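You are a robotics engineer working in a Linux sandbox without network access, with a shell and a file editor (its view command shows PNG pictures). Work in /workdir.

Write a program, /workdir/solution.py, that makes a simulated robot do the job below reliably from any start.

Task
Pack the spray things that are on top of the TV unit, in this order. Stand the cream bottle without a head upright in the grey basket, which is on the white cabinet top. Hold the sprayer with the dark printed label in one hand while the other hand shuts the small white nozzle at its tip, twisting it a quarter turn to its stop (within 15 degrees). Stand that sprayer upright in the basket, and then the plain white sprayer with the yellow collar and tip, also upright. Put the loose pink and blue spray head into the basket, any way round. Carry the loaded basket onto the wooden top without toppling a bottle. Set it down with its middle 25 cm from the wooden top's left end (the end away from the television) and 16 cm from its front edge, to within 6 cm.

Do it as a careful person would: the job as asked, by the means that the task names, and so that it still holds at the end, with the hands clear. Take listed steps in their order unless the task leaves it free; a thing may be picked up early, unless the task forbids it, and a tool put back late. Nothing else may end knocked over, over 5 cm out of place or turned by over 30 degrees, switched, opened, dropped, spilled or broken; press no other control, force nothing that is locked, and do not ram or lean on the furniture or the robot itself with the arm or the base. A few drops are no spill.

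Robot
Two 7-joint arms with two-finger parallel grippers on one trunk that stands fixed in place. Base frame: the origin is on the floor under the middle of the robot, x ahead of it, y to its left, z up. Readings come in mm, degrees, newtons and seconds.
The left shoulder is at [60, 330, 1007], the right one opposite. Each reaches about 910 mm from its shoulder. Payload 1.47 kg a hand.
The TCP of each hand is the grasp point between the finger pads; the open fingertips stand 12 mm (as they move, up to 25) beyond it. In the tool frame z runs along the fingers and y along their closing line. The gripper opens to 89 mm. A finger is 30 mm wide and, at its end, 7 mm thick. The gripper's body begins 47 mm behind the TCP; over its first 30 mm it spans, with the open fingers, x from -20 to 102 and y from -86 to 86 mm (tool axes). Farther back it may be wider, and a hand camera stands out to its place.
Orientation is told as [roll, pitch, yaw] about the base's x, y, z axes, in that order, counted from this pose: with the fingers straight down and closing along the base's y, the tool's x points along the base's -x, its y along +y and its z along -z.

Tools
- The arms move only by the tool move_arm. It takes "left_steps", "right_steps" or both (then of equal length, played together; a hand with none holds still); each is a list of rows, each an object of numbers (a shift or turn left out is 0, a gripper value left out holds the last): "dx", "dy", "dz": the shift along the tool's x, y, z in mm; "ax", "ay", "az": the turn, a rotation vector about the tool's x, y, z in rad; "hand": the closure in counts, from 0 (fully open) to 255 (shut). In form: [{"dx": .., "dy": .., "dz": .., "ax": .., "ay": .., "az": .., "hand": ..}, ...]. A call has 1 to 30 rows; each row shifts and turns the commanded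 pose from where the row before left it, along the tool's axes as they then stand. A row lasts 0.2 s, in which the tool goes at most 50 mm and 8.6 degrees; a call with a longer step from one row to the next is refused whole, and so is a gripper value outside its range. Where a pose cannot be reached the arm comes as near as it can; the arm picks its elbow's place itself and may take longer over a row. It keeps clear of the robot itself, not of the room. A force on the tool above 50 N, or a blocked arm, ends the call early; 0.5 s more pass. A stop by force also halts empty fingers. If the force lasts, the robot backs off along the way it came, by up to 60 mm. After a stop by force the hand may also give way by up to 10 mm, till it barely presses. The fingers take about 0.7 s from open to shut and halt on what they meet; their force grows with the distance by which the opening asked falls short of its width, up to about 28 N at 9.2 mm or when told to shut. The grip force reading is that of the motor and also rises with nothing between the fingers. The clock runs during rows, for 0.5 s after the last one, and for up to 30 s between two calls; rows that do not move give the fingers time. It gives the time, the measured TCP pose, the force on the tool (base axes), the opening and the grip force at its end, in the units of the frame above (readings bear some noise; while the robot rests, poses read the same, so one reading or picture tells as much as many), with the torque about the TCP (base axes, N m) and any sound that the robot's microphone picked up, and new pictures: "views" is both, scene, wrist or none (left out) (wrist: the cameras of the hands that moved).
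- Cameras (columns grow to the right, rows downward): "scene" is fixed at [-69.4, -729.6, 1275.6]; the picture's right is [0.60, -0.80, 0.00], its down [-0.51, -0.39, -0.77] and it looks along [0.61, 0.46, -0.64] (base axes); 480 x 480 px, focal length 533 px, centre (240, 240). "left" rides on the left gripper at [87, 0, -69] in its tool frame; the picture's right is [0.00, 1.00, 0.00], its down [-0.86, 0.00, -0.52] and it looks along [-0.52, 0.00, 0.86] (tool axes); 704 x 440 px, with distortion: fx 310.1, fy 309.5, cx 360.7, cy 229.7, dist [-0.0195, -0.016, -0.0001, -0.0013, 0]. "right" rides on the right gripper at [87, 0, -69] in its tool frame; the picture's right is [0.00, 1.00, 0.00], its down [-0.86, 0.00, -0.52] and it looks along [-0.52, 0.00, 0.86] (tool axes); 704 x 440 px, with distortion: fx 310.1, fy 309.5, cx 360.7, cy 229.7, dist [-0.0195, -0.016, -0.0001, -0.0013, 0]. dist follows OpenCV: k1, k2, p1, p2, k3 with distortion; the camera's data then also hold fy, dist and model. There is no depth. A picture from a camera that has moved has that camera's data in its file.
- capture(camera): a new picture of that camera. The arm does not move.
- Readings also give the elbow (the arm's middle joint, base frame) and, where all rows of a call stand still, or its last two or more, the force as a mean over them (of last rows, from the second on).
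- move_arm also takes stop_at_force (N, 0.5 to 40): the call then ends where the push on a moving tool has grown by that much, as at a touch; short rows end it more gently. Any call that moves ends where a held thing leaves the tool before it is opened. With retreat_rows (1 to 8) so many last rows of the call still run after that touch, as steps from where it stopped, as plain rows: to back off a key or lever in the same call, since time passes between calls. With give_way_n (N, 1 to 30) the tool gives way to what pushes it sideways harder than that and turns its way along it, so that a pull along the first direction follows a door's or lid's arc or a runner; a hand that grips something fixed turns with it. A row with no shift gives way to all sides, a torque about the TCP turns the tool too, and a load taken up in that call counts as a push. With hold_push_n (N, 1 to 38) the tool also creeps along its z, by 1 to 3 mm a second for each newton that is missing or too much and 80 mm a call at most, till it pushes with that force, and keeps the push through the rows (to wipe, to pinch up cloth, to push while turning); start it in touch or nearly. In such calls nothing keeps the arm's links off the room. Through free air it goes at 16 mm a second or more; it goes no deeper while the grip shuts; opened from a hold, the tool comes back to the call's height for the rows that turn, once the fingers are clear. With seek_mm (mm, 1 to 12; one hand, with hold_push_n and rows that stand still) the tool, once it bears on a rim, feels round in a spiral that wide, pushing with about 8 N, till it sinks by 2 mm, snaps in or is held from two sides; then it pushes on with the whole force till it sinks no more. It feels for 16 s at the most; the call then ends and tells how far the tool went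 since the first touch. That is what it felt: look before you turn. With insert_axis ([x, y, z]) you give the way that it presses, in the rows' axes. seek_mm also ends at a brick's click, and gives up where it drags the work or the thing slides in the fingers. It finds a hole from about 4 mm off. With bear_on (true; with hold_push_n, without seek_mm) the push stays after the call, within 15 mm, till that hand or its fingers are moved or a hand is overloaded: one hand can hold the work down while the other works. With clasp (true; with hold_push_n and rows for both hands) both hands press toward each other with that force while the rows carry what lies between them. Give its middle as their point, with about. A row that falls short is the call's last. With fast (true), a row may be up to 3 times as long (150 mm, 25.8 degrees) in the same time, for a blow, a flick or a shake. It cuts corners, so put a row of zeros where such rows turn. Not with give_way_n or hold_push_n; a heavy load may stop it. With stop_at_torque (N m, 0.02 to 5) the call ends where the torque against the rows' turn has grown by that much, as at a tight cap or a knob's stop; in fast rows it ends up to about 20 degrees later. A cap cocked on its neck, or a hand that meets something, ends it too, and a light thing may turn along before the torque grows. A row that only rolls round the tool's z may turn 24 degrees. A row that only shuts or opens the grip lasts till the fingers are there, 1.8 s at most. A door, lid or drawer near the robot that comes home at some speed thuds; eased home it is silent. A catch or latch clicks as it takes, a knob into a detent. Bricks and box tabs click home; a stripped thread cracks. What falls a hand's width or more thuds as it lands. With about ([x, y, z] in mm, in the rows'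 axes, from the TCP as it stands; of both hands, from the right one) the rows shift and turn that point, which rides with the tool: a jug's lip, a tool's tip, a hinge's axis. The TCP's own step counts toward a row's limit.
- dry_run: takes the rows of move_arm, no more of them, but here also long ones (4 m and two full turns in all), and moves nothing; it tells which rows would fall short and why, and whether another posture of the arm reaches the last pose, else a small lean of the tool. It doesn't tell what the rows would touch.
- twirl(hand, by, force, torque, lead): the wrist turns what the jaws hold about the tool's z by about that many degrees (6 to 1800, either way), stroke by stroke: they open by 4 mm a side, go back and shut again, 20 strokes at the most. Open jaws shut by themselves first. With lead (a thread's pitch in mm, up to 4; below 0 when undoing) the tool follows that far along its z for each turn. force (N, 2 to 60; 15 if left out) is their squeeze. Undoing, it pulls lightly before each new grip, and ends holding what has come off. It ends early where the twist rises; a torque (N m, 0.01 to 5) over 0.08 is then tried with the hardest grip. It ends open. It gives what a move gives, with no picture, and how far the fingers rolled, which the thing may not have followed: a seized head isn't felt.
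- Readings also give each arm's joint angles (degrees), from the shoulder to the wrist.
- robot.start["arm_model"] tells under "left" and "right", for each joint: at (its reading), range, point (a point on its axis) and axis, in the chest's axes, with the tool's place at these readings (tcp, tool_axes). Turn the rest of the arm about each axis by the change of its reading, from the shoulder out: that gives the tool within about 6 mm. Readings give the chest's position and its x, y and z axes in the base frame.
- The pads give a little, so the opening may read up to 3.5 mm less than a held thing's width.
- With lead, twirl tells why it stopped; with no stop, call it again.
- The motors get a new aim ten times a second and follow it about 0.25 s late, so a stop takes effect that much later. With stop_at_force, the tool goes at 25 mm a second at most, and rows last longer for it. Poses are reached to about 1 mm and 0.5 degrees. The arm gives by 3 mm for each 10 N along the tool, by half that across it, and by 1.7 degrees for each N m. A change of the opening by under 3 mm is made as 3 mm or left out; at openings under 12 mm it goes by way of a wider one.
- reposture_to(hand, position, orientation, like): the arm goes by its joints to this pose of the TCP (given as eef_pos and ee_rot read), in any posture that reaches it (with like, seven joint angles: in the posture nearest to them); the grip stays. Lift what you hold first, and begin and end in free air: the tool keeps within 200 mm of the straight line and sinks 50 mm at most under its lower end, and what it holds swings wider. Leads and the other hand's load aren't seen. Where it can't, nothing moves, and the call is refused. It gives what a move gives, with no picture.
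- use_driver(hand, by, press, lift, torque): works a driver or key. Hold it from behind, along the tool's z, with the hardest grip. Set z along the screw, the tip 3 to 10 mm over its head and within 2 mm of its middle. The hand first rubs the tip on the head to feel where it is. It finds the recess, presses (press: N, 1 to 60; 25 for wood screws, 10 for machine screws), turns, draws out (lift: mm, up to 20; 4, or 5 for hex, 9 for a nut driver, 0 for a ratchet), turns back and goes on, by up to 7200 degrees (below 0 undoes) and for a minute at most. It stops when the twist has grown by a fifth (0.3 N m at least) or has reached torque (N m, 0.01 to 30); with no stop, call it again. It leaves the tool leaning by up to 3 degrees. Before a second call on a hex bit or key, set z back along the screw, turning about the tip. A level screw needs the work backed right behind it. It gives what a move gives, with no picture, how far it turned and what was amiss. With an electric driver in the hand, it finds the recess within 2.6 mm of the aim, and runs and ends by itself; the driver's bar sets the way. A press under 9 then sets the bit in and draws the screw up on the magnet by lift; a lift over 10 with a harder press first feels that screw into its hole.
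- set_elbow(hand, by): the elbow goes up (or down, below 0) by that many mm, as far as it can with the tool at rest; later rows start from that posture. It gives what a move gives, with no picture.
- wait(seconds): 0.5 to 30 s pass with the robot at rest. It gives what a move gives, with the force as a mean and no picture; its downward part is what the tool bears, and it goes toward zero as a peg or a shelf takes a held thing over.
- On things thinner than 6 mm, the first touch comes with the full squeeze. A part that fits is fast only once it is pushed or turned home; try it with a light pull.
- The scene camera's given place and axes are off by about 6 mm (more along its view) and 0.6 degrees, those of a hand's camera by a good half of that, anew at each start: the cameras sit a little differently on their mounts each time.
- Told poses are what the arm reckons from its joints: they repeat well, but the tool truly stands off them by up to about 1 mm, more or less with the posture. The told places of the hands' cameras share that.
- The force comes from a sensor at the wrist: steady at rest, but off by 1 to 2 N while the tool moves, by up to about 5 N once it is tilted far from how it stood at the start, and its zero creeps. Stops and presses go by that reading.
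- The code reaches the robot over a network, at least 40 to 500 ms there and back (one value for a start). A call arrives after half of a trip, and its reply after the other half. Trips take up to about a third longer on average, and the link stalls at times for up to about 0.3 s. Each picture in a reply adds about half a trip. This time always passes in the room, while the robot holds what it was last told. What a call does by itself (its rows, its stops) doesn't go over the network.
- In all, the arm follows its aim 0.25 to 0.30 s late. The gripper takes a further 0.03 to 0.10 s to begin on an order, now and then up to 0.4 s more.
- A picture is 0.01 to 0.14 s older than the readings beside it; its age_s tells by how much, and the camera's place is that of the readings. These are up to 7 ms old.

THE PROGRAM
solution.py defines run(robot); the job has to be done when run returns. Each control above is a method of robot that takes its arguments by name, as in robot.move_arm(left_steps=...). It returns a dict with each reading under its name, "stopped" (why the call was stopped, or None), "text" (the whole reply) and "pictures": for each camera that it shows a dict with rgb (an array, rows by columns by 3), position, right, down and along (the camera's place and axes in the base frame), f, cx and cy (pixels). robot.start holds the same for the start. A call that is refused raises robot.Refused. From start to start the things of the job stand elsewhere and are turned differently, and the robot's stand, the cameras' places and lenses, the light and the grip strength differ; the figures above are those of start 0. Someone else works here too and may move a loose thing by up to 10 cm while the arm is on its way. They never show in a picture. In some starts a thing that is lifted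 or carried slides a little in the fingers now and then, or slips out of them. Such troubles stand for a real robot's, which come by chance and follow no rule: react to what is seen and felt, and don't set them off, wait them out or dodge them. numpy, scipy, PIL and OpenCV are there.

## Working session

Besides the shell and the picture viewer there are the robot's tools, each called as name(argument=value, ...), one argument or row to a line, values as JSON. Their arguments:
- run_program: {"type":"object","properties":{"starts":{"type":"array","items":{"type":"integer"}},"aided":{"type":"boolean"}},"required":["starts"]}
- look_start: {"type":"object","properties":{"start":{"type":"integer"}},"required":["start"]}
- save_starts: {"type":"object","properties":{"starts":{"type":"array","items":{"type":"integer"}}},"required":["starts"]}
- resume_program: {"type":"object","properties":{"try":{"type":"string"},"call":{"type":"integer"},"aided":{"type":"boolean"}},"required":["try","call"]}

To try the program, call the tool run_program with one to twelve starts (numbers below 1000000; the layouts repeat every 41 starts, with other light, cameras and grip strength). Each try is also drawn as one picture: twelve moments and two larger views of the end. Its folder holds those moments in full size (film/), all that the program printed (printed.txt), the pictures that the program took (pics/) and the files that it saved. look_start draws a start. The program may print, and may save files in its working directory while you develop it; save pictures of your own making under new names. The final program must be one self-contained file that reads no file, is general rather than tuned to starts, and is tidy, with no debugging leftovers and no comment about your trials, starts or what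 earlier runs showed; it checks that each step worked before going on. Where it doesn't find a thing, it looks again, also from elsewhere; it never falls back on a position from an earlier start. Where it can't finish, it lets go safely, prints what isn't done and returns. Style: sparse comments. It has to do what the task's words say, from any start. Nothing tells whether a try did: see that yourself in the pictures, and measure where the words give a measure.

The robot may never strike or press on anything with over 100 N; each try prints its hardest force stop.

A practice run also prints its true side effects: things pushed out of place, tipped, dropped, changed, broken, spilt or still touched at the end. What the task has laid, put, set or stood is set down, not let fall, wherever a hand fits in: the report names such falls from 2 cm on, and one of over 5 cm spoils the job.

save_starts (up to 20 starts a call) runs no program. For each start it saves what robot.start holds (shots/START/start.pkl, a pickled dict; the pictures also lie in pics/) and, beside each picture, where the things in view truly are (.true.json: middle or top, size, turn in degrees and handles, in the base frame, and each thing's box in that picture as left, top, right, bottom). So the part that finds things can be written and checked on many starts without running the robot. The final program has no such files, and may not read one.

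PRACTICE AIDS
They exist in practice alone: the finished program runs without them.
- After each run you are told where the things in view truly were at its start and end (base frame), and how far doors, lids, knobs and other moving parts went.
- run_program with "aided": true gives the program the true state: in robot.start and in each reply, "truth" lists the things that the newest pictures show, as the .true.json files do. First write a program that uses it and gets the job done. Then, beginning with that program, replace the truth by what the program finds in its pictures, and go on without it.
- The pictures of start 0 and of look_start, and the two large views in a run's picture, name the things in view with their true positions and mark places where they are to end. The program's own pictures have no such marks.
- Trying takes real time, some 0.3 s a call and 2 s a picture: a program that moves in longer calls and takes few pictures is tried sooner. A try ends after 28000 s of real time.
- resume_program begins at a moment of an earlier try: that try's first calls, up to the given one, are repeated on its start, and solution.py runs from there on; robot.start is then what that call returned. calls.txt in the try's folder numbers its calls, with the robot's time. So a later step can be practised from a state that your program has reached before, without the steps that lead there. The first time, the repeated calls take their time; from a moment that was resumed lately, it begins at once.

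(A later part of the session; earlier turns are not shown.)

```bash
cd /workdir && cat dev/p8_plan.py
```

```text
# ---------------------------------------------------------------- planning

STANDOFF = 75
SLOTS = np.array([[-85, 42, 0], [0, -42, 0], [85, 42, 0]])
TWIST_STROKE = 115


class Grips:
    """Tool poses on a shape that close to one width, each with the way in that leaves the shape untouched."""

    def __init__(self, shape, tools, costs, width, opening, ways=None):
        ways = tools.R[..., 2] if ways is None else ways
        self.width, self.opening, self.spheres = width, opening, hand_spheres(opening, width)
        gap = np.min([(shape.distance(tools.shifted(-back * ways).apply(self.spheres[:, :3])) - self.spheres[:, 3]).min(1)
                      for back in range(0, STANDOFF, 12)], 0)
        shut = placed(tools, hand_spheres(width + 4))
        costs = costs + crowding(gap, 1.5, 8)
        free = np.isfinite(costs) & ((shape.distance(shut[..., :3]) - shut[..., 3]).min(1) > -2.5)
        self.tools, self.ways, self.costs = tools[free], ways[free], costs[free]

    def as_held(self, load):
        """The one grip that a hand has on its load."""
        grip = copy.copy(self)
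        grip.tools, grip.ways = stack([load.hold.inverse]), load.way[None]
        return grip

    def stops(self, scene, name, things, index=0, sway=0):
        """From hovering to the grip on a thing and up to carrying height with it; reversed, they set it down."""
        tools = things @ self.tools[index]
        way = (things.R @ self.ways[index][..., None])[..., 0]
        near = tools.shifted(-STANDOFF * way)
        hover = near.shifted(np.maximum(ABOVE_THINGS - near.backed(-25).p[..., 2:], 0) * UP)
        lift = carrying_height(scene, name, things.p) - things.apply(SHAPES[name].corners[::3])[..., 2].min(-1)
        rising = [tools.shifted(sway + np.multiply.outer(40 + share * (lift - 40), UP)) for share in (0, 0.5, 1)]
        return [hover, near, tools.shifted(-STANDOFF / 2 * way), tools, *rising]


def carrying_height(scene, name, places):
    """Just above the basket's handles, or above all things where a taller one stands near."""
    low = CABINET_TOP + HANDLE_HEIGHT + 38
    points = np.concatenate([pose.apply(SHAPES[each].skin) for each, pose in scene.poses.items() if each != name])
    tall = points[points[:, 2] > low - 15, :2]
    crowded = norm(places[..., None, :2] - tall).min(-1, initial=FAR) < 70
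    return np.where(crowded | (name == SPRAY_HEAD), ABOVE_THINGS - 15, low)


def neck_grips(shape):
    heading, tilt = grid(np.arange(0, 360, 15), [25, 35, 45, 55, 70, 85]).T
    tools = Pose(130 * UP, aim(heading, tilt, 180)).backed(4)
    if shape is BOTTLE:
        return Grips(shape, tools, ((tilt - 38) / 25) ** 2, 37, 66)
    # A sprayer's head would hook the fingers on a slanting way out.
    return Grips(shape, tools, 2 + ((tilt - 42) / 25) ** 2, 37, 66, unit(tools.R[..., 2] * [1, 1, 0]))


def barrel_grips():
    """Grips on the flat sides of a sprayer's head, from behind, with the fingertips clear of its round stem."""
    tilt = np.arange(12.0, 45, 6)
    axes = aim(0, tilt, 180)
    tools = Pose([11, 0, 169] + axes @ [15, 0, -fingertip(19)], axes)
    return Grips(SPRAYER, tools, ((tilt - 28) / 20) ** 2, 19, 52)


def head_grips():
    """Random grips on the loose head: on its tube, collar, flanks and nose, and from its top to under its collar."""
    rng = np.random.default_rng(0)

    def pinches(centres, closings, depths, width, opening, costs):
        depth, aside = rng.uniform([depths[0], -7], [depths[1], 7], (len(centres), 2)).T
        closings = closings * rng.choice([-1, 1], (len(centres), 1))
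        across = unit(np.cross(closings, rng.normal(size=centres.shape)))
        axes = np.stack([across, closings, np.cross(across, closings)], -1)
        tools = Pose(centres + aside[:, None] * across, axes).backed(fingertip(width) - depth)
        return Grips(HEAD, tools, costs + ((depths[1] - depth) / 12) ** 2 + (aside / 9) ** 2, width, opening)

    heights, spokes = rng.uniform(-82, 20, 20000), yawed(rng.uniform(0, 360, 20000))[..., 0]
    tube = np.c_[np.interp(heights, TUBE[::-1, 2], TUBE[::-1, 0]), 0 * heights, heights]
    return [pinches(tube, spokes, (8, 20), 4.4, 38, ramp(-heights, 65, 85)),
            pinches(tube, spokes, (6, 16), 4.4, 22, ramp(-heights, 65, 85) + 2),
            pinches(np.tile([-10, 0, 47], (3000, 1)), spokes[:3000], (7, 20), 33, 56, 0.5),
            pinches(rng.uniform([-15, 0, 80], [30, 0, 84], (2000, 3)), [0, 1, 0], (4, 14), 21.5, 48, 0),
            pinches(np.tile([41, 0, 82], (2000, 1)), UP, (4, 12), 16, 36, 1),
            pinches(rng.uniform([-20, -10, 66], [0, 10, 66], (3000, 3)), UP, (4, 12), 55, 78, 1.5)]


def rim_grips():
    straight = (np.abs(Basket.outward).max(1) > 0.999) & (Basket.rim[:, 2] < RIM_HEIGHT + 1) | \
        (np.abs(Basket.rim[:, 1]) < 10)
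    index, flip, lean, depth = grid(np.flatnonzero(straight), [-1, 1], [-30, -15, 0, 15, 30], [38, 50]).T
    rim, outward = Basket.rim[index.astype(int)], Basket.outward[index.astype(int)]
    down = unit(-UP - FLARE * outward)
    across = unit(outward - FLARE * UP) * flip[:, None]
    axes = np.stack([np.cross(across, down), across, down], -1) @ turn([0, 1, 0], lean)
    tools = Pose(rim - 4 * outward, axes).backed(fingertip(3) - depth)
    return Grips(Basket, tools, (norm(rim[:, :2]) - RIM[1]) / 15 + (lean / 30) ** 2 + (50 - depth) / 15, 3.2, 30)


def all_grips():
    sprayer = [barrel_grips(), neck_grips(SPRAYER)]
    return {CREAM: [neck_grips(BOTTLE)], LABELLED: sprayer, PLAIN: sprayer, SPRAY_HEAD: head_grips(),
            BASKET: [rim_grips()]}


def settled(scene, name, poses):
    """The poses raised or lowered till the thing touches the ground, and the cost of lowering it there."""
    shape = SHAPES[name]
    lowest = poses.apply(shape.corners)[..., 2].min(-1)
    poses = poses.shifted((scene.ground(poses.p) - lowest)[:, None] * UP)
    gap = np.min([scene.gap(placed(poses.shifted(rise * UP), padded(shape.skin, 0)), (name, "wood", "cabinet"))
                  for rise in (0, 45, 90, 135)], 0)
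    return poses, crowding(gap, 2, 10)


def bottle_places(scene, name, shoulder):
    """Upright poses in the basket. Three bottles stand in a zigzag that leaves the middle of the near side free."""
    basket = scene.poses[BASKET]
    inside = basket.local(np.array([scene.poses[each].p for each in scene.contents() if each in BOTTLES and each != name]
                                   ).reshape(-1, 3)) * [1, 1, 0]
    spots = grid(np.linspace(-85, 85, 13), np.linspace(-42, 42, 7), [0])
    costs = np.full(len(spots), np.inf)
    for slots in (SLOTS, -SLOTS):
        free = slots[cdist(slots, inside).min(1, initial=FAR) > 100]
        pattern = 6 * abs(3 - len(inside) - len(free)) + 3 * (basket.R @ slots.sum(0) @ [1, 0.6, 0] > 0)
        for slot in free:
            nearness = (norm(basket.apply(free) - shoulder).max() - norm(basket.at(slot) - shoulder)) / 50
            costs = np.minimum(costs, pattern + nearness + norm(spots - slot) / 10)
    costs = np.where(cdist(spots, inside).min(1, initial=FAR) > 97, np.minimum(costs, 20), np.inf)
    index, yaw = grid(cheapest(costs, 8), np.arange(0, 360, 15)).T
    poses, extra = settled(scene, name, Pose(basket.apply(spots[index.astype(int)]), yawed(yaw)))
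    return poses, costs[index.astype(int)] + extra


def head_attitudes():
    """Turns of the loose head with its tube up, slanting or level, and what each costs."""
    rows = np.r_[grid([0], [0], np.arange(0, 360, 30)), grid(np.arange(0, 360, 45), [25, 50], np.arange(0, 360, 45)),
                 grid(np.arange(0, 360, 20), [88], [0, 90, 180, 270])]
    return aim(rows[:, 0], rows[:, 1], rows[:, 2]), np.minimum(rows[:, 1], 50) / 40


def head_places(scene):
    """Poses of the loose head in the roomiest corners of the basket, best where its tube does not lean outward."""
    basket = scene.poses[BASKET]
    floor = basket.apply(grid(np.arange(-110, 111, 10), np.arange(-70, 71, 10), [30]))
    spots = peaks(floor, scene.distance(floor, (SPRAY_HEAD, "wood", "cabinet")), [35, 35, 1], 4)
    axes, costs = head_attitudes()
    spot, turned = grid(range(len(spots)), range(len(axes))).astype(int).T
    poses = Pose(spots[spot] - axes[turned] @ [5, 0, 60], axes[turned])
    inside = scene.over_basket(poses.p, 30)
    poses, extra = settled(scene, SPRAY_HEAD, poses[inside])
    return poses, costs[turned[inside]] + extra + 4 * ramp(past_rim(basket.local(poses.at(TUBE[-1]))), -35, 15)


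def free_places(scene, name):
    """Poses on the wooden top where a thing can rest to be gripped anew, best where both hands get at it."""
    spots = scene.room.apply(grid([70, 110, 150, 190], np.arange(-70, -500, -40), [WOOD_TOP + 60]))
    room = scene.distance(spots, (name, "wood", "cabinet"))
    costs = 4 * (1 - ramp(room, 50, 120)) + norm(np.abs(spots[:, :2]) + [0, 330]) / 100
    chosen = peaks(np.c_[spots, costs - costs.min()], -costs, [50, 50, 1, FAR], 3)
    axes = yawed(np.arange(0, 360, 15))
    costs = angle_between(axes[..., 0], [0, 1, 0]) / 60 * (name != CREAM)
    if name == SPRAY_HEAD:
        axes, costs = head_attitudes()
    spot, turned = grid(range(len(chosen)), range(len(axes))).astype(int).T
    poses, extra = settled(scene, name, Pose(chosen[spot, :3], axes[turned]))
    return poses, chosen[spot, 3] + costs[turned] + extra


@dataclass
class Plan:
    cost: float = np.inf
    arm: Arm = None
    grips: Grips = None
    index: int = 0
    goal: Pose = None
    posture: np.ndarray = None
    sway: np.ndarray = 0


def best_plan(plans):
    return min(plans, key=lambda plan: plan.cost, default=Plan())


def way_up(scene, name, sway):
    """Spheres on a thing's skin at several stages of being lifted."""
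    stages = [scene.poses[name].shifted(min(rise / 40, 1) * sway + rise * UP) for rise in (20, 40, 70, 100, 140, 180)]
    return placed(stack(stages), padded(SHAPES[name].skin, 0)).reshape(-1, 4)


def ways_to_take(arms, name, families, skip=()):
    """For each arm and kind of grip, a plan that holds the costs and postures of all its grips."""
    scene, skip = arms[0].scene, (name, *skip)
    sways = np.r_[[np.zeros(3)], *(size * yawed(np.arange(0, 360, 45))[..., 0] for size in (12, 25, 50))]
    gaps = [scene.gap(way_up(scene, name, sway), (*skip, "wood", "cabinet")) for sway in sways]
    k = np.argmax(np.minimum(gaps, 35) - norm(sways) / 20)
    plans = []
    for arm, grips in itertools.product(arms, families):
        index = np.arange(len(grips.tools))
        stops = grips.stops(scene, name, scene.poses[name], index, sways[k])
        costs, postures = arm.assess(stops, grips.spheres, grips.costs + 8 * (1 - ramp(gaps[k], -4, 4)), skip)
        plans.append(Plan(costs + arm.effort(postures) / 2, arm, grips, index, None, postures, sways[k]))
    return sorted(plans, key=lambda plan: plan.cost.min())


def plan_transfer(ways, name, goals, goal_costs):
    """The best way to take a thing that also serves to set it down at one of the goals."""
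    best = Plan()
    for way in ways:
        index, goal = grid(cheapest(way.cost, 40), cheapest(goal_costs, 300)).astype(int).T
        if len(index) and way.cost.min() + goal_costs.min() < best.cost:
            stops = way.grips.stops(way.arm.scene, name, goals[goal], index)[::-1]
            total, _ = way.arm.assess(stops, way.grips.spheres, way.cost[index] + goal_costs[goal], (name,))
            k = np.argmin(total)
            if total[k] < best.cost:
                best = Plan(total[k], way.arm, way.grips, index[k], goals[goal[k]], way.posture[index[k]], way.sway)
    return best


def plan_placing(arm, grips, goals, goal_costs):
    usable = cheapest(goal_costs, 300)
    if not len(usable):
        return Plan()
    grips = grips.as_held(arm.load)
    stops = grips.stops(arm.scene, arm.load.name, goals[usable])[::-1]
    costs, postures = arm.assess(stops, grips.spheres, goal_costs[usable])
    k = np.argmin(costs + arm.effort(postures) / 2)
    return Plan(costs[k], arm, grips, 0, goals[usable[k]], postures[k])


def nozzle_tool(roll, back=0.0):
    """The pose on a sprayer of the tool whose fingertips pinch the nozzle."""
    axes = aim(180, angle_between(NOZZLE_AXIS, UP), 180) @ yawed(roll)
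    return Pose(NOZZLE, axes).backed(fingertip(14.5) - 5 + back)


def plan_twist(holder):
    """Where one hand holds the sprayer, and how the other is rolled when it begins to twist."""
    scene, helper, hold = holder.scene, holder.other, holder.load.hold
    side = np.sign(helper.kinematics.shoulder[1])
    stations = scene.room @ level(grid([30, 80, 130], [-60, -140, -220], side * np.array([50, 70, 90, 110])), WOOD_TOP + 45)
    costs = crowding(scene.gap(placed(stations, holder.load.spheres)), 15, 35)
    costs, postures = holder.assess([stations @ hold.inverse], hand_spheres(holder.opening), costs)
    rolls, hand = np.arange(-180, 180, 15), hand_spheres(32, 14.5)
    own, turning = placed(hold.inverse, hand_spheres(holder.opening)), []
    for roll in rolls:
        swept = placed(nozzle_tool(roll + np.linspace(0, TWIST_STROKE, 9)), hand).reshape(-1, 4)
        turning.append((cdist(swept[:, :3], own[:, :3]) - swept[:, 3:] - own[:, 3]).min())
    station, roll = grid(range(len(stations)), range(len(rolls))).astype(int).T
    stops = [stations[station] @ nozzle_tool(rolls[roll] + by, back)
             for by, back in ((0, 60), (0, 0), (TWIST_STROKE / 2, 0), (TWIST_STROKE, 0), (TWIST_STROKE, 60))]
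    total, second = helper.assess(stops, hand, costs[station] + crowding(np.array(turning), 1, 15)[roll], limit=250)
    k = np.argmin(total)
    if not np.isfinite(total[k]):
        raise Mishap("the hands cannot meet at the nozzle")
    return stations[station[k]], postures[station[k]], rolls[roll[k]], second[k]


def basket_path(scene, start, goal):
    """Level poses of the basket from where it stands to a goal, just above the tops and clear of the wall."""
    first, last = scene.room.inverse @ start, scene.room.inverse @ goal
    share = np.linspace(0, 1, 13)
    yaws = bearing(first.R[:, 0]) + wrap(bearing(last.R[:, 0]) - bearing(first.R[:, 0])) * ramp(share, 0.2, 0.9)
    places = first.p + ramp(share, 0.1, 1)[:, None] * (last.p - first.p)
    places[:, 2] = max(first.p[2], last.p[2]) + 24
    deepest = WALL - 35 - (Basket.rim @ yawed(yaws)[:, 0].T).max(0)
    places[1:-1, 0] = np.minimum(places[1:-1, 0], deepest[1:-1])
    return scene.room @ Pose(places, yawed(yaws))


def roomier_places(arms, name, families):
    """Poses of the basket on the cabinet that leave a hand room to take a thing, and what taking it then costs."""
    scene = arms[0].scene
    basket, riders = scene.poses[BASKET], (BASKET, *scene.contents())
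    yaw = bearing((scene.room.inverse @ basket).R[:, 0])
    rows = grid([30, 60, 95], np.arange(140, 400, 25), yaw + np.arange(-90, 91, 15))
    goals = scene.room @ level(rows, CABINET_TOP)
    free = scene.gap(placed(goals, padded(Basket.skin, 0)), (*riders, "cabinet")) > 12
    goals, rows = goals[free], rows[free]
    others = [each for each in (*scene.poses, *scene.furniture) if each not in riders]
    ways, costs = ways_to_take(arms, name, families, riders), np.full(len(goals), np.inf)
    for way in ways[:3]:
        for k in cheapest(way.cost, 24)[::3]:
            stops = stack(way.grips.stops(scene, name, scene.poses[name], k, way.sway))
            swept = np.r_[placed(stops, way.grips.spheres).reshape(-1, 4), way_up(scene, name, way.sway)[::3]]
            costs = np.minimum(costs, way.cost[k] + crowding(scene.gap(placed(basket @ goals.inverse, swept), others), 8, 30))
    distance, angle = basket.gap(goals)
    order = cheapest(costs + distance / 150 + angle / 60 + np.maximum(60 - rows[:, 0], 0) / 40, 3)
    return goals[order], costs[order].max(initial=0) if len(order) else np.inf


def plan_carry(arms, grips, goals):
    """The best grip on the rim with which one arm can carry the basket to one of the goals."""
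    scene, plans = arms[0].scene, []
    start, riders = scene.poses[BASKET], (BASKET, *scene.contents())
    index = np.arange(len(grips.tools))
    hover, near, _, tools = grips.stops(scene, BASKET, start, index)[:4]
    costs = grips.costs + crowding(np.min([scene.gap(placed(stop, grips.spheres), (BASKET,)) for stop in (
        hover, near, tools.backed(50), tools.backed(25), tools)], 0))
    for arm, goal in itertools.product(arms, goals):
        path = basket_path(scene, start, goal)
        passing = scene.gap(placed(path[2:], padded(Basket.skin, 0)), (*riders, SPRAY_HEAD, "wood", "cabinet")).min()
        extra = abs(wrap(bearing(goal.R[:, 0]) - bearing(start.R[:, 0]))) / 90 + crowding(passing, 3, 15)
        stops = [hover, tools, *(pose @ grips.tools for pose in path[::2]), *grips.stops(scene, BASKET, goal, index)[3::-3]]
        total, postures = arm.assess(stops, grips.spheres, costs + extra, riders, limit=60)
        k = np.argmin(total)
        plans.append(Plan(total[k], arm, grips, k, goal, postures[k]))
    return best_plan(plans)
```

```bash
cd /workdir && cat dev/p9_things.py dev/q1_lookout.py
```

```text
# ---------------------------------------------------------------- fitting outlines

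def outline_score(scene, name, pose, views, sigma, shape=None):
    """A score for poses near the given one: how well the outlines in sight fall on the pictures' edges."""
    traces, length, plain = [], 0, "red" if scene.over_basket(pose.p) else "pale"
    for view in views:
        points, ahead, owners = (shape or SHAPES[name]).outline(pose, view, 4 + sigma)
        shown = view.shows(pose.apply(points))
        shown[shown] = ~scene.hides(view.pose.p, pose.apply(points[shown]), (name,))
        hues = np.where(np.isin(owners, ("yellow", "pink", "blue", "rim")), owners, plain)
        weights = 300 / norm(pose.apply(points) - view.pose.p)
        length += shown.sum() * (4 + sigma)
        for hue in np.unique(hues[shown]):
            traces.append((view, hue, *(each[shown & (hues == hue)] for each in (points, ahead, weights))))
    total = 15 + sum(trace[-1].sum() for trace in traces)

    def score(poses):
        return sum((view.edges(poses.apply(points), poses.apply(ahead), sigma, hue) @ weights
                    for view, hue, points, ahead, weights in traces), np.zeros(poses.p.shape[:-1])) / total

    return score, length


def fit(scene, name, pose, views, pivot, spread, sigmas=(3, 1.2, 0), shape=None):
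    """The pose that best matches the views, within a spread of shifts (mm) and turns (degrees) of a pivot's frame."""
    start, spread, row = pivot.inverse @ pose, np.array(spread) + 1e-6, np.zeros(6)

    def moved(rows):
        return pivot @ Pose(rows[..., :3], Rotation.from_rotvec(rows[..., 3:], True).as_matrix()) @ start

    for stage, sigma in enumerate(sigmas):
        score, _ = outline_score(scene, name, moved(row), views, sigma, shape)
        row, _ = search(lambda rows: score(moved(rows)) * (1 + sigma / 2) - 0.004 * norm(rows / spread) ** 2,
                        row, spread / 2 ** stage, rounds=7, count=24 * np.sum(spread > 0.01))
    return moved(row), float(score(moved(row)))


def fit_resting(scene, name, pose, views, reach=8, **options):
    if name == BASKET:
        return fit(scene, name, pose, views, Pose(pose.p, np.eye(3)), [reach, reach, 0, 0, 0, reach / 3], **options)
    if name in BOTTLES and pose.tilt < 1:
        return fit(scene, name, pose, views, Pose(pose.p, np.eye(3)), [reach, reach, 0, 0, 0, reach], **options)
    pivot = Pose(pose.at(HEAD_WEIGHT), np.eye(3))
    return fit(scene, name, pose, views, pivot, [reach, reach, reach / 3, 4, 4, reach], **options)


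def fit_held(scene, load, tool, views):
    """Where a thing is between the fingers, which let it slide and swing in their plane but hardly out of it."""
    name, believed, pads, sigmas = load.name, tool @ load.hold, tool.backed(-10), (6, 2.5, 0.8)
    spread = np.array([6, 2, 6, 8, 12, 8] if name == SPRAY_HEAD else [4, 1.2, 4, 1.5, 6, 3])
    swings = pads @ Pose(np.zeros(3), turn([0, 1, 0], spread[4] * np.array([0, -2, 2]))) @ pads.inverse
    fits = [fit(scene, name, pose, views, pads, spread, sigmas) for pose in swings @ believed]
    swung = fits[np.argmax([quality + 0.05 * (k == 0) for k, (_, quality) in enumerate(fits)])]
    if name == SPRAY_HEAD or len(views) > 1:
        return swung
    # One view from behind cannot tell a bottle's slight swing from its sliding down.
    play = 7 if load.width > 30 else 1.5
    slid = fit(scene, name, believed, views, Pose(pads.p, np.eye(3)), [1, 1, play, 0.3, 0.3, 1], sigmas)
    return swung if swung[1] > slid[1] + 0.08 and swung[0].gap(believed)[1] > 9 else slid


def nozzle_hole(sprayer, near_view, facing_view):
    """The dark hole in the nozzle's tip, from two views; where they do not agree, where it is expected."""
    expected, rays = sprayer.at(NOZZLE_HOLE), []
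    for view in (near_view, facing_view):
        scale = view.focal[0] / norm(expected - view.pose.p)
        offsets = grid(*[np.arange(-9 * scale, 9 * scale, 0.5)] * 2)
        pixels, ring = view.project(expected) + offsets, (0.8 * scale + 1.8) * yawed(np.arange(0, 360, 30))[:, :2, 0]
        darkness = view.read("light", pixels[:, None] + ring).min(1) - view.read("light", pixels)
        rays.append(view.rays(pixels[np.argmax(darkness - norm(offsets) / scale / 300)])[0])
    depths = np.linalg.lstsq(np.c_[rays[0], -rays[1]], facing_view.pose.p - near_view.pose.p, rcond=None)[0]
    first, second = near_view.pose.p + depths[0] * rays[0], facing_view.pose.p + depths[1] * rays[1]
    return second if norm(first - second) < 3 and norm(second - expected) < 12 else expected


def basket_score(views, poses, sigma):
    """How well the rim, the lattice wall and the plain floor of the basket match at these poses."""
    rim, ahead, _ = Basket.outline(None, None, 18)
    out = np.cross(ahead - rim, UP)
    lattice, normals = basket_loop(42, 4, step=25)
    floor = grid(np.linspace(-110, 110, 5), [-65, 0, 65], [BASKET_FLOOR])
    total, wall = 0, poses.apply(lattice)
    for view in views:
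        total += 2 * view.edges(poses.apply(rim), poses.apply(ahead), sigma).mean(1)
        outer, inner = (view.read("light", view.project(poses.apply(rim + by * out)), 1.5) for by in (9, -9))
        total += 0.5 * np.clip((outer - inner) / 0.25, -1, 1).mean(1)
        facing = ramp(np.sum(unit(wall - view.pose.p) * ((normals - FLARE * UP) @ poses.inverse.R), -1), 0.1, 0.4)
        total += 1.5 * (facing * view.read("texture", view.project(wall))).mean(1)
        total -= view.read("texture", view.project(poses.apply(floor))).mean(1) / 2
    return total


def find_basket(scene, views, spots, yaws):
    """The basket's pose near the best of the given spots and yaws."""
    def posed(rows):
        return level(rows, scene.surface(rows))

    spots = spots[scene.room.local(spots)[:, 0] < WALL - RIM[1] + 15]
    rows = np.c_[np.repeat(spots[:, :2], len(yaws), 0), np.tile(yaws, len(spots))]
    starts = peaks(rows, in_batches(lambda part: basket_score(views, posed(part), 5), rows), [25, 25, 12], 6)
    fits = [search(lambda part: basket_score(views, posed(part), 2), row, [8, 8, 4], count=70) for row in starts]
    row = max(fits, key=lambda each: each[1])[0]
    if BASKET in scene.poses:
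        before = bearing(scene.poses[BASKET].R[:, 0])
        row[2] = before + wrap(row[2] - before, 180)
    return fit_resting(scene, BASKET, posed(row), views, 3, sigmas=(1.2, 0))


def body_spots(scene, views, spots, count):
    """The spots where a pale round body seems to stand out most."""
    spots = spots + (scene.ground(spots) + BODY[2] - spots[:, 2])[:, None] * UP
    spokes, total, weight = yawed(np.arange(0, 360, 22.5))[..., 0], 0, 0.7
    for view in views:
        sight = unit(spots - view.pose.p)
        across = unit(np.cross(sight, view.pose.R[:, 1]))[:, None]
        ring = spokes[:, :1] * across + spokes[:, 1:2] * np.cross(sight[:, None], across)
        inner, outer = (view.project(spots[:, None] + radius * ring) for radius in (34, 60))
        shown = view.read("visible", inner, 2) * view.read("visible", outer, 2)
        total += (shown * np.clip((view.read("pale", inner, 2) - view.read("pale", outer, 2)) / 0.3, -1, 1)).mean(1)
        weight += shown.mean(1)
    return peaks(spots, total / weight, [55, 55, FAR], count)


def find_body(scene, name, views, spot):
    """A bottle without its head at a spot: upright if that matches well, else leaning or lying."""
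    best = fit_resting(scene, name, Pose(spot - BODY, np.eye(3)), views, shape=BOTTLE)
    if best[1] < 0.42:
        heading, tilt = grid(np.arange(0, 360, 24), [45, 90]).T
        axes = yawed(heading) @ turn([0, 1, 0], tilt)
        poses = Pose(spot - axes @ BODY + 5 * UP, axes)
        poses = sorted(poses, key=lambda pose: -outline_score(scene, name, pose, views, 6, BOTTLE)[0](pose))
        fallen = max((fit_resting(scene, name, pose, views, 12, shape=BOTTLE) for pose in poses[:4]), key=lambda each: each[1])
        best = fallen if fallen[1] > best[1] + 0.12 and fallen[0].tilt > 12 else best
    return best


def bottle_bodies(scene, name, views, count):
    """Poses of what may be bottles other than the known ones, the likeliest first."""
    spots = scene.spots(8)
    for known in scene.poses.keys() & BOTTLES:
        spots = spots[norm((spots - scene.poses[known].at(BODY))[:, :2]) > 70]
    bodies = [find_body(scene, name, views, spot) for spot in body_spots(scene, views, spots, count)]
    return [pose for pose, quality in sorted(bodies, key=lambda body: -body[1]) if quality > 0.24]


def identify(scene, name, views, body):
    """Which bottle two close views show, if they agree. Sprayers have a yellow collar, the plain one a yellow tip."""
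    turns = body @ Pose(np.zeros(3), yawed(np.arange(0, 360, 7.5)))
    tops = np.array([outline_score(scene, name, pose, views, 1.5, SPRAYER_TOP)[0](pose) for pose in turns])
    tips = np.array([view.read("yellow", view.project(turns.at(NOZZLE)), 2) for view in views])
    k = np.argmax(tops + 0.15 * tips.min(0))
    collar = body.apply(rod(COLLAR, UP, [(-5, 14), (5, 14)]))
    signs = sum(view.read("yellow", view.project(collar), 2).max() > 0.4 for view in views) + (tops[k] > 0.2)
    if signs < 2:
        return None if signs else CREAM, body
    if tips[:, k].min() > 0.35:
        return PLAIN, turns[k]
    white = np.roll(tips, 2 - k, 1)[:, :5].max() < 0.3 and all(view.shows(turns.at(NOZZLE))[k] for view in views)
    return LABELLED if white else None, turns[k]


def pink_spot(scene, views, spots):
    """The spot that looks pinkest, if any looks pink."""
    spots = spots + (scene.ground(spots) + 30 - spots[:, 2])[:, None] * UP
    pinkness = np.zeros(len(spots))
    for view in views:
        pink = np.sqrt(view.read("pink", view.project(spots), 8))
        # A label's print may look pink too, so what lies behind a bottle does not count.
        pinkness[pink > 0.05] += pink[pink > 0.05] * ~scene.hides(view.pose.p, spots[pink > 0.05], (BASKET, *FURNITURE))
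    return spots[np.argmax(pinkness)] if pinkness.max() > 0.15 else None


def head_score(scene, views, spot):
    """A score for poses of the loose head near a spot: its colours must cover what shows of them, and no more."""
    clues = []
    for view in views:
        distance = norm(spot - view.pose.p)
        pixels = grid(np.arange(4, view.size[1], 8), np.arange(4, view.size[0], 8))[:, ::-1]
        points = view.pose.p + distance * view.rays(pixels)
        clear = view.shows(points) & (norm(points - spot) < 190)
        clear[clear] = ~scene.hides(view.pose.p, points[clear], (SPRAY_HEAD, *FURNITURE))
        clear = cv2.resize(clear.reshape(view.size[::-1] // 8).astype(np.float32), view.size)
        for hue, other in (("pink", "blue"), ("blue", "pink")):
            found = np.argwhere(view.map(hue, 0) > 0.8)[:, ::-1].astype(np.float32)
            found = found[norm(found - view.project(spot)) < 75 * view.focal[0] / distance]
            amount = min(1, len(found) * (distance / view.focal[0]) ** 2 / 300)
            clues.append((view, clear, hue, other, found[::len(found) // 24 + 1], amount, distance / view.focal[0]))
    tube, skin = lines(TUBE[1:], step=8), padded(HEAD.corners[::5], 0)

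    def score(poses, sigma):
        total = 0
        for view, clear, hue, other, found, amount, scale in clues:
            pixels = view.project(poses.apply(HEAD.cores[hue])).astype(np.float32)
            own = np.maximum(view.read(hue, pixels, sigma), 0.6 * view.read(other, pixels, sigma))
            total += (own - (1 - own) * sample(clear, pixels) - 0.5 * own).mean(1) / 2
            if len(found):
                misses = np.sqrt(((pixels[:, None] - found[:, None]) ** 2).sum(-1).min(-1)) * scale
                total -= amount * ramp(misses, 4, 25).mean(1)
        for view in views:
            total += np.maximum(view.edges(poses.apply(tube[0]), poses.apply(tube[1]), 1.5 + sigma), 0).mean(1)
        return total / len(views) - ramp(np.abs(scene.gap(placed(poses, skin), (SPRAY_HEAD,))), 4, 40)

    return score


def find_head(scene, views, spot):
    score, middle = head_score(scene, views, spot), np.array([5, 0, 66])

    def posed(rows, axes=np.eye(3)):
        axes = Rotation.from_rotvec(rows[..., 3:], True).as_matrix() @ axes
        return Pose(rows[..., :3] - axes @ middle, axes)

    rng = np.random.default_rng(0)
    rows = np.c_[spot + rng.normal(0, 10, (4000, 3)), Rotation.random(4000, rng).as_rotvec(True)]
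    scores = in_batches(lambda part: score(posed(part), 4), rows, 500)
    fits = []
    for row in peaks(rows, scores, [FAR] * 3 + [35] * 3, 10):
        axes = posed(row).R
        row, value = search(lambda part: score(posed(part, axes), 2), [*row[:3], 0, 0, 0], [9] * 3 + [16] * 3, count=90)
        fits.append((value, posed(row, axes)))
    fits = [fit_resting(scene, SPRAY_HEAD, pose, views, 5) for _, pose in sorted(fits, key=lambda each: -each[0])[:4]]
    return max(fits, key=lambda each: each[1] + score(stack([each[0]]), 0)[0])


# ---------------------------------------------------------------- looking

SURVEY = [(170, 170), (140, -130), (140, -400)]
CORNERS = [(260, 60), (260, 260), (60, 400), (30, 60), (260, -250), (30, -300)]
LEAST_MATCH = {CREAM: 0.33, LABELLED: 0.33, PLAIN: 0.33, SPRAY_HEAD: 0.4, BASKET: 0.4}


class Lookout:
    """Keeps the scene in line with what the hands' cameras see."""

    def __init__(self, scene, arms):
        self.scene, self.arms = scene, arms
        self.first_views = [arm.view(arm.readings["pictures"][arm.side]) for arm in arms]
        self.doubts = {}

    def look_at(self, target, distance, earlier=(), skip=(), slant=0):
        """A view of a point by the free hand best placed for it, keeping above things that may be anywhere."""
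        self.scene.furniture["unseen"] = UNSEEN
        try:
            cost, tool, posture, arm = min(((*arm.viewpoint(target, distance, earlier, skip, slant), arm)
                                            for arm in self.arms if not arm.load), key=lambda option: option[0])
            if cost == np.inf:
                raise Mishap("no hand can get a view")
            if norm(arm.other.pose.p - tool.p) < 330:
                arm.other.park()
            arm.rise()
            arm.travel(tool, posture)
        finally:
            del self.scene.furniture["unseen"]
        return arm.look()

    def survey(self):
        scene, views = self.scene, list(self.first_views)
        scene.room, quality = find_room(views)
        for spot in SURVEY + CORNERS:
            if spot in SURVEY or quality < 1:
                views.append(self.look_at(scene.room.at([*spot, WOOD_TOP]), 500))
                scene.room, quality = find_room(views)
        if quality < 1:
            raise Mishap("the furniture is not to be seen")
        for name in (BASKET, *BOTTLES, SPRAY_HEAD):
            if name in scene.unsure and not self.detect(name, views) and name != SPRAY_HEAD:
                self.find(name)
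        return True

    def detect(self, name, views):
        """Searches the views for a thing, looks closer at what may be it, and tells whether it was found."""
        if name == BASKET:
            pose, quality = find_basket(self.scene, views, self.scene.spots(14), np.arange(0, 180, 7.5))
            if quality > LEAST_MATCH[name]:
                self.scene.put(name, pose, views[-2:])
        elif name == SPRAY_HEAD:
            self.study_head(views)
        else:
            for body in bottle_bodies(self.scene, name, views, len(self.missing_bottles()) + 2):
                if self.missing_bottles():
                    self.study_bottle(body)
        return name not in self.scene.unsure

    def missing_bottles(self):
        return [name for name in BOTTLES if name in self.scene.unsure and name not in self.scene.poses]

    def study_bottle(self, body):
        """Looks at what may be a bottle from several sides till it is clear which one it is."""
        scene, missing, close = self.scene, self.missing_bottles(), []
        while len(close) < 4:
            close.append(self.look_at(body.at(110 * UP), 350, close, slant=35))
            if len(close) > 1:
                body, quality = find_body(scene, missing[0], close[-2:], body.at(BODY))
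                if quality < 0.25:
                    return
                name, pose = identify(scene, missing[0], close[-2:], body)
                if name in missing:
                    pose, quality = fit_resting(scene, name, pose, close[-2:], 4, sigmas=(1.5, 0))
                    if quality > LEAST_MATCH[name] + 0.04 * (4 - len(close)):
                        return scene.put(name, pose, close[-2:])
                elif name:
                    return

    def study_head(self, views):
        """Looks at the pinkest spot from several sides till the loose head's pose is clear."""
        scene, close = self.scene, []
        spot = pink_spot(scene, views, scene.spots(6))
        while spot is not None and len(close) < 4:
            close.append(self.look_at(spot, 330, close))
            spot = pink_spot(scene, close, scene.spots(6))
            if spot is not None and len(close) > 1:
                pose, quality = find_head(scene, close, spot)
                if quality > (0.48 if len(close) < 4 else 0.35):
                    return scene.put(SPRAY_HEAD, pose, close)

    def find(self, name):
        """Makes sure of a thing: from where a hand is, then from round its last place, then all over the tops."""
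        scene, views = self.scene, []
        if name not in scene.unsure:
            return
        targets = [scene.room.at([*spot, WOOD_TOP]) for spot in SURVEY + CORNERS]
        if name in scene.poses:
            last = centre(name, scene.poses[name])
            if self.follow(name, min(self.arms, key=lambda arm: norm(arm.pose.p - last)).look()):
                return
            views.append(self.look_at(last, 430, skip=(name,)))
            if self.follow(name, views[0]):
                return
            if name != BASKET:
                del scene.poses[name]
            if self.detect(name, views):
                return
            targets = [last] + sorted(targets, key=lambda target: norm(target - last))
        for target in targets:
            views.append(self.look_at(target, 430, views[-1:], (name,)))
            if self.detect(name, views[-2:]):
                return
        if name in (LABELLED, PLAIN):
            # One sprayer may have been taken for the other, so both are sought anew.
            for twin in {LABELLED, PLAIN}.intersection(scene.poses).difference(scene.contents()):
                del scene.poses[twin]
                scene.unsure.add(twin)
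        raise Mishap(f"{name} is nowhere to be seen")

    def find_all(self):
        for name in SHAPES:
            if name != SPRAY_HEAD or name in self.scene.poses:
                self.find(name)

    def match(self, name, view):
        """A thing's pose and how well it matches in one view, near where it is believed to be; None out of sight."""
        scene, believed = self.scene, self.scene.poses[name]
        if outline_score(scene, name, believed, [view], 0)[1] < 240:
            return None
        best = fit_resting(scene, name, believed, [view])
        if name == BASKET and best[1] < 0.56:
            # A basket that was pushed along one of its sides still matches fairly well.
            spots = believed.p + grid(*[np.arange(-112, 113, 14)] * 2, [0])
            other = find_basket(scene, [view], spots, bearing(believed.R[:, 0]) + np.arange(-30, 31, 7.5))
            best = other if other[1] > best[1] + 0.08 else best
        return best

    def follow(self, name, view):
        """Refines a thing's pose with a new view. False if it has moved or is gone, None if it is out of sight."""
        scene, earlier, match = self.scene, self.scene.sightings[name], self.match(name, view)
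        if match is None:
            return None
        pose, quality = match
        if quality < LEAST_MATCH[name] or shift(name, scene.poses[name], pose) > SLACK:
            return False
        if earlier:
            joint, quality = fit_resting(scene, name, pose, [view, view, *earlier], 3, sigmas=(1.5, 0))
            if quality > LEAST_MATCH[name] and shift(name, joint, pose) < 8:
                pose = joint
        scene.put(name, pose, [*earlier[:2], view])
        return True

    def confirm(self, name, view):
        """Checks that a thing and those round it still are where they were; a doubt once cleared up is let rest."""
        poses, moved = self.scene.poses, [name] if self.follow(name, view) is False else []
        for other in sorted(poses.keys() - {name}):
            pose, quality = self.match(other, view) or (poses[other], 1)
            if quality < 0.24 or shift(other, poses[other], pose) > 1.5 * SLACK:
                moved.append(other)
        moved = [each for each in moved if each not in self.doubts or shift(each, self.doubts[each], poses[each]) > SLACK]
        if moved:
            self.doubts.update({each: poses[each] for each in moved})
            self.scene.unsure.update(moved)
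            raise Mishap(f"{' and '.join(moved)} may have moved")

    def check_hold(self, arm, views):
        """Finds how a thing sits in a hand; it then counts as hiding what lies behind it in these views."""
        pose, quality = fit_held(self.scene, arm.load, arm.pose, views)
        if quality > 0.28:
            arm.load.hold = arm.pose.inverse @ pose
        for view in views:
            view.blockers = np.r_[view.blockers, placed(arm.held, arm.load.spheres + [0, 0, 0, 10])]

    def check_nozzle(self, holder):
        views = [holder.look(), holder.other.look()]
        self.check_hold(holder, views)
        return holder.held.shifted(nozzle_hole(holder.held, *views) - holder.held.at(NOZZLE_HOLE))

    def review(self):
        view = self.look_at(self.scene.poses[BASKET].at(BODY), 430, skip=tuple(SHAPES))
        self.scene.unsure.update([name for name in SHAPES if not self.follow(name, view)])
        self.find_all()
        return True
```

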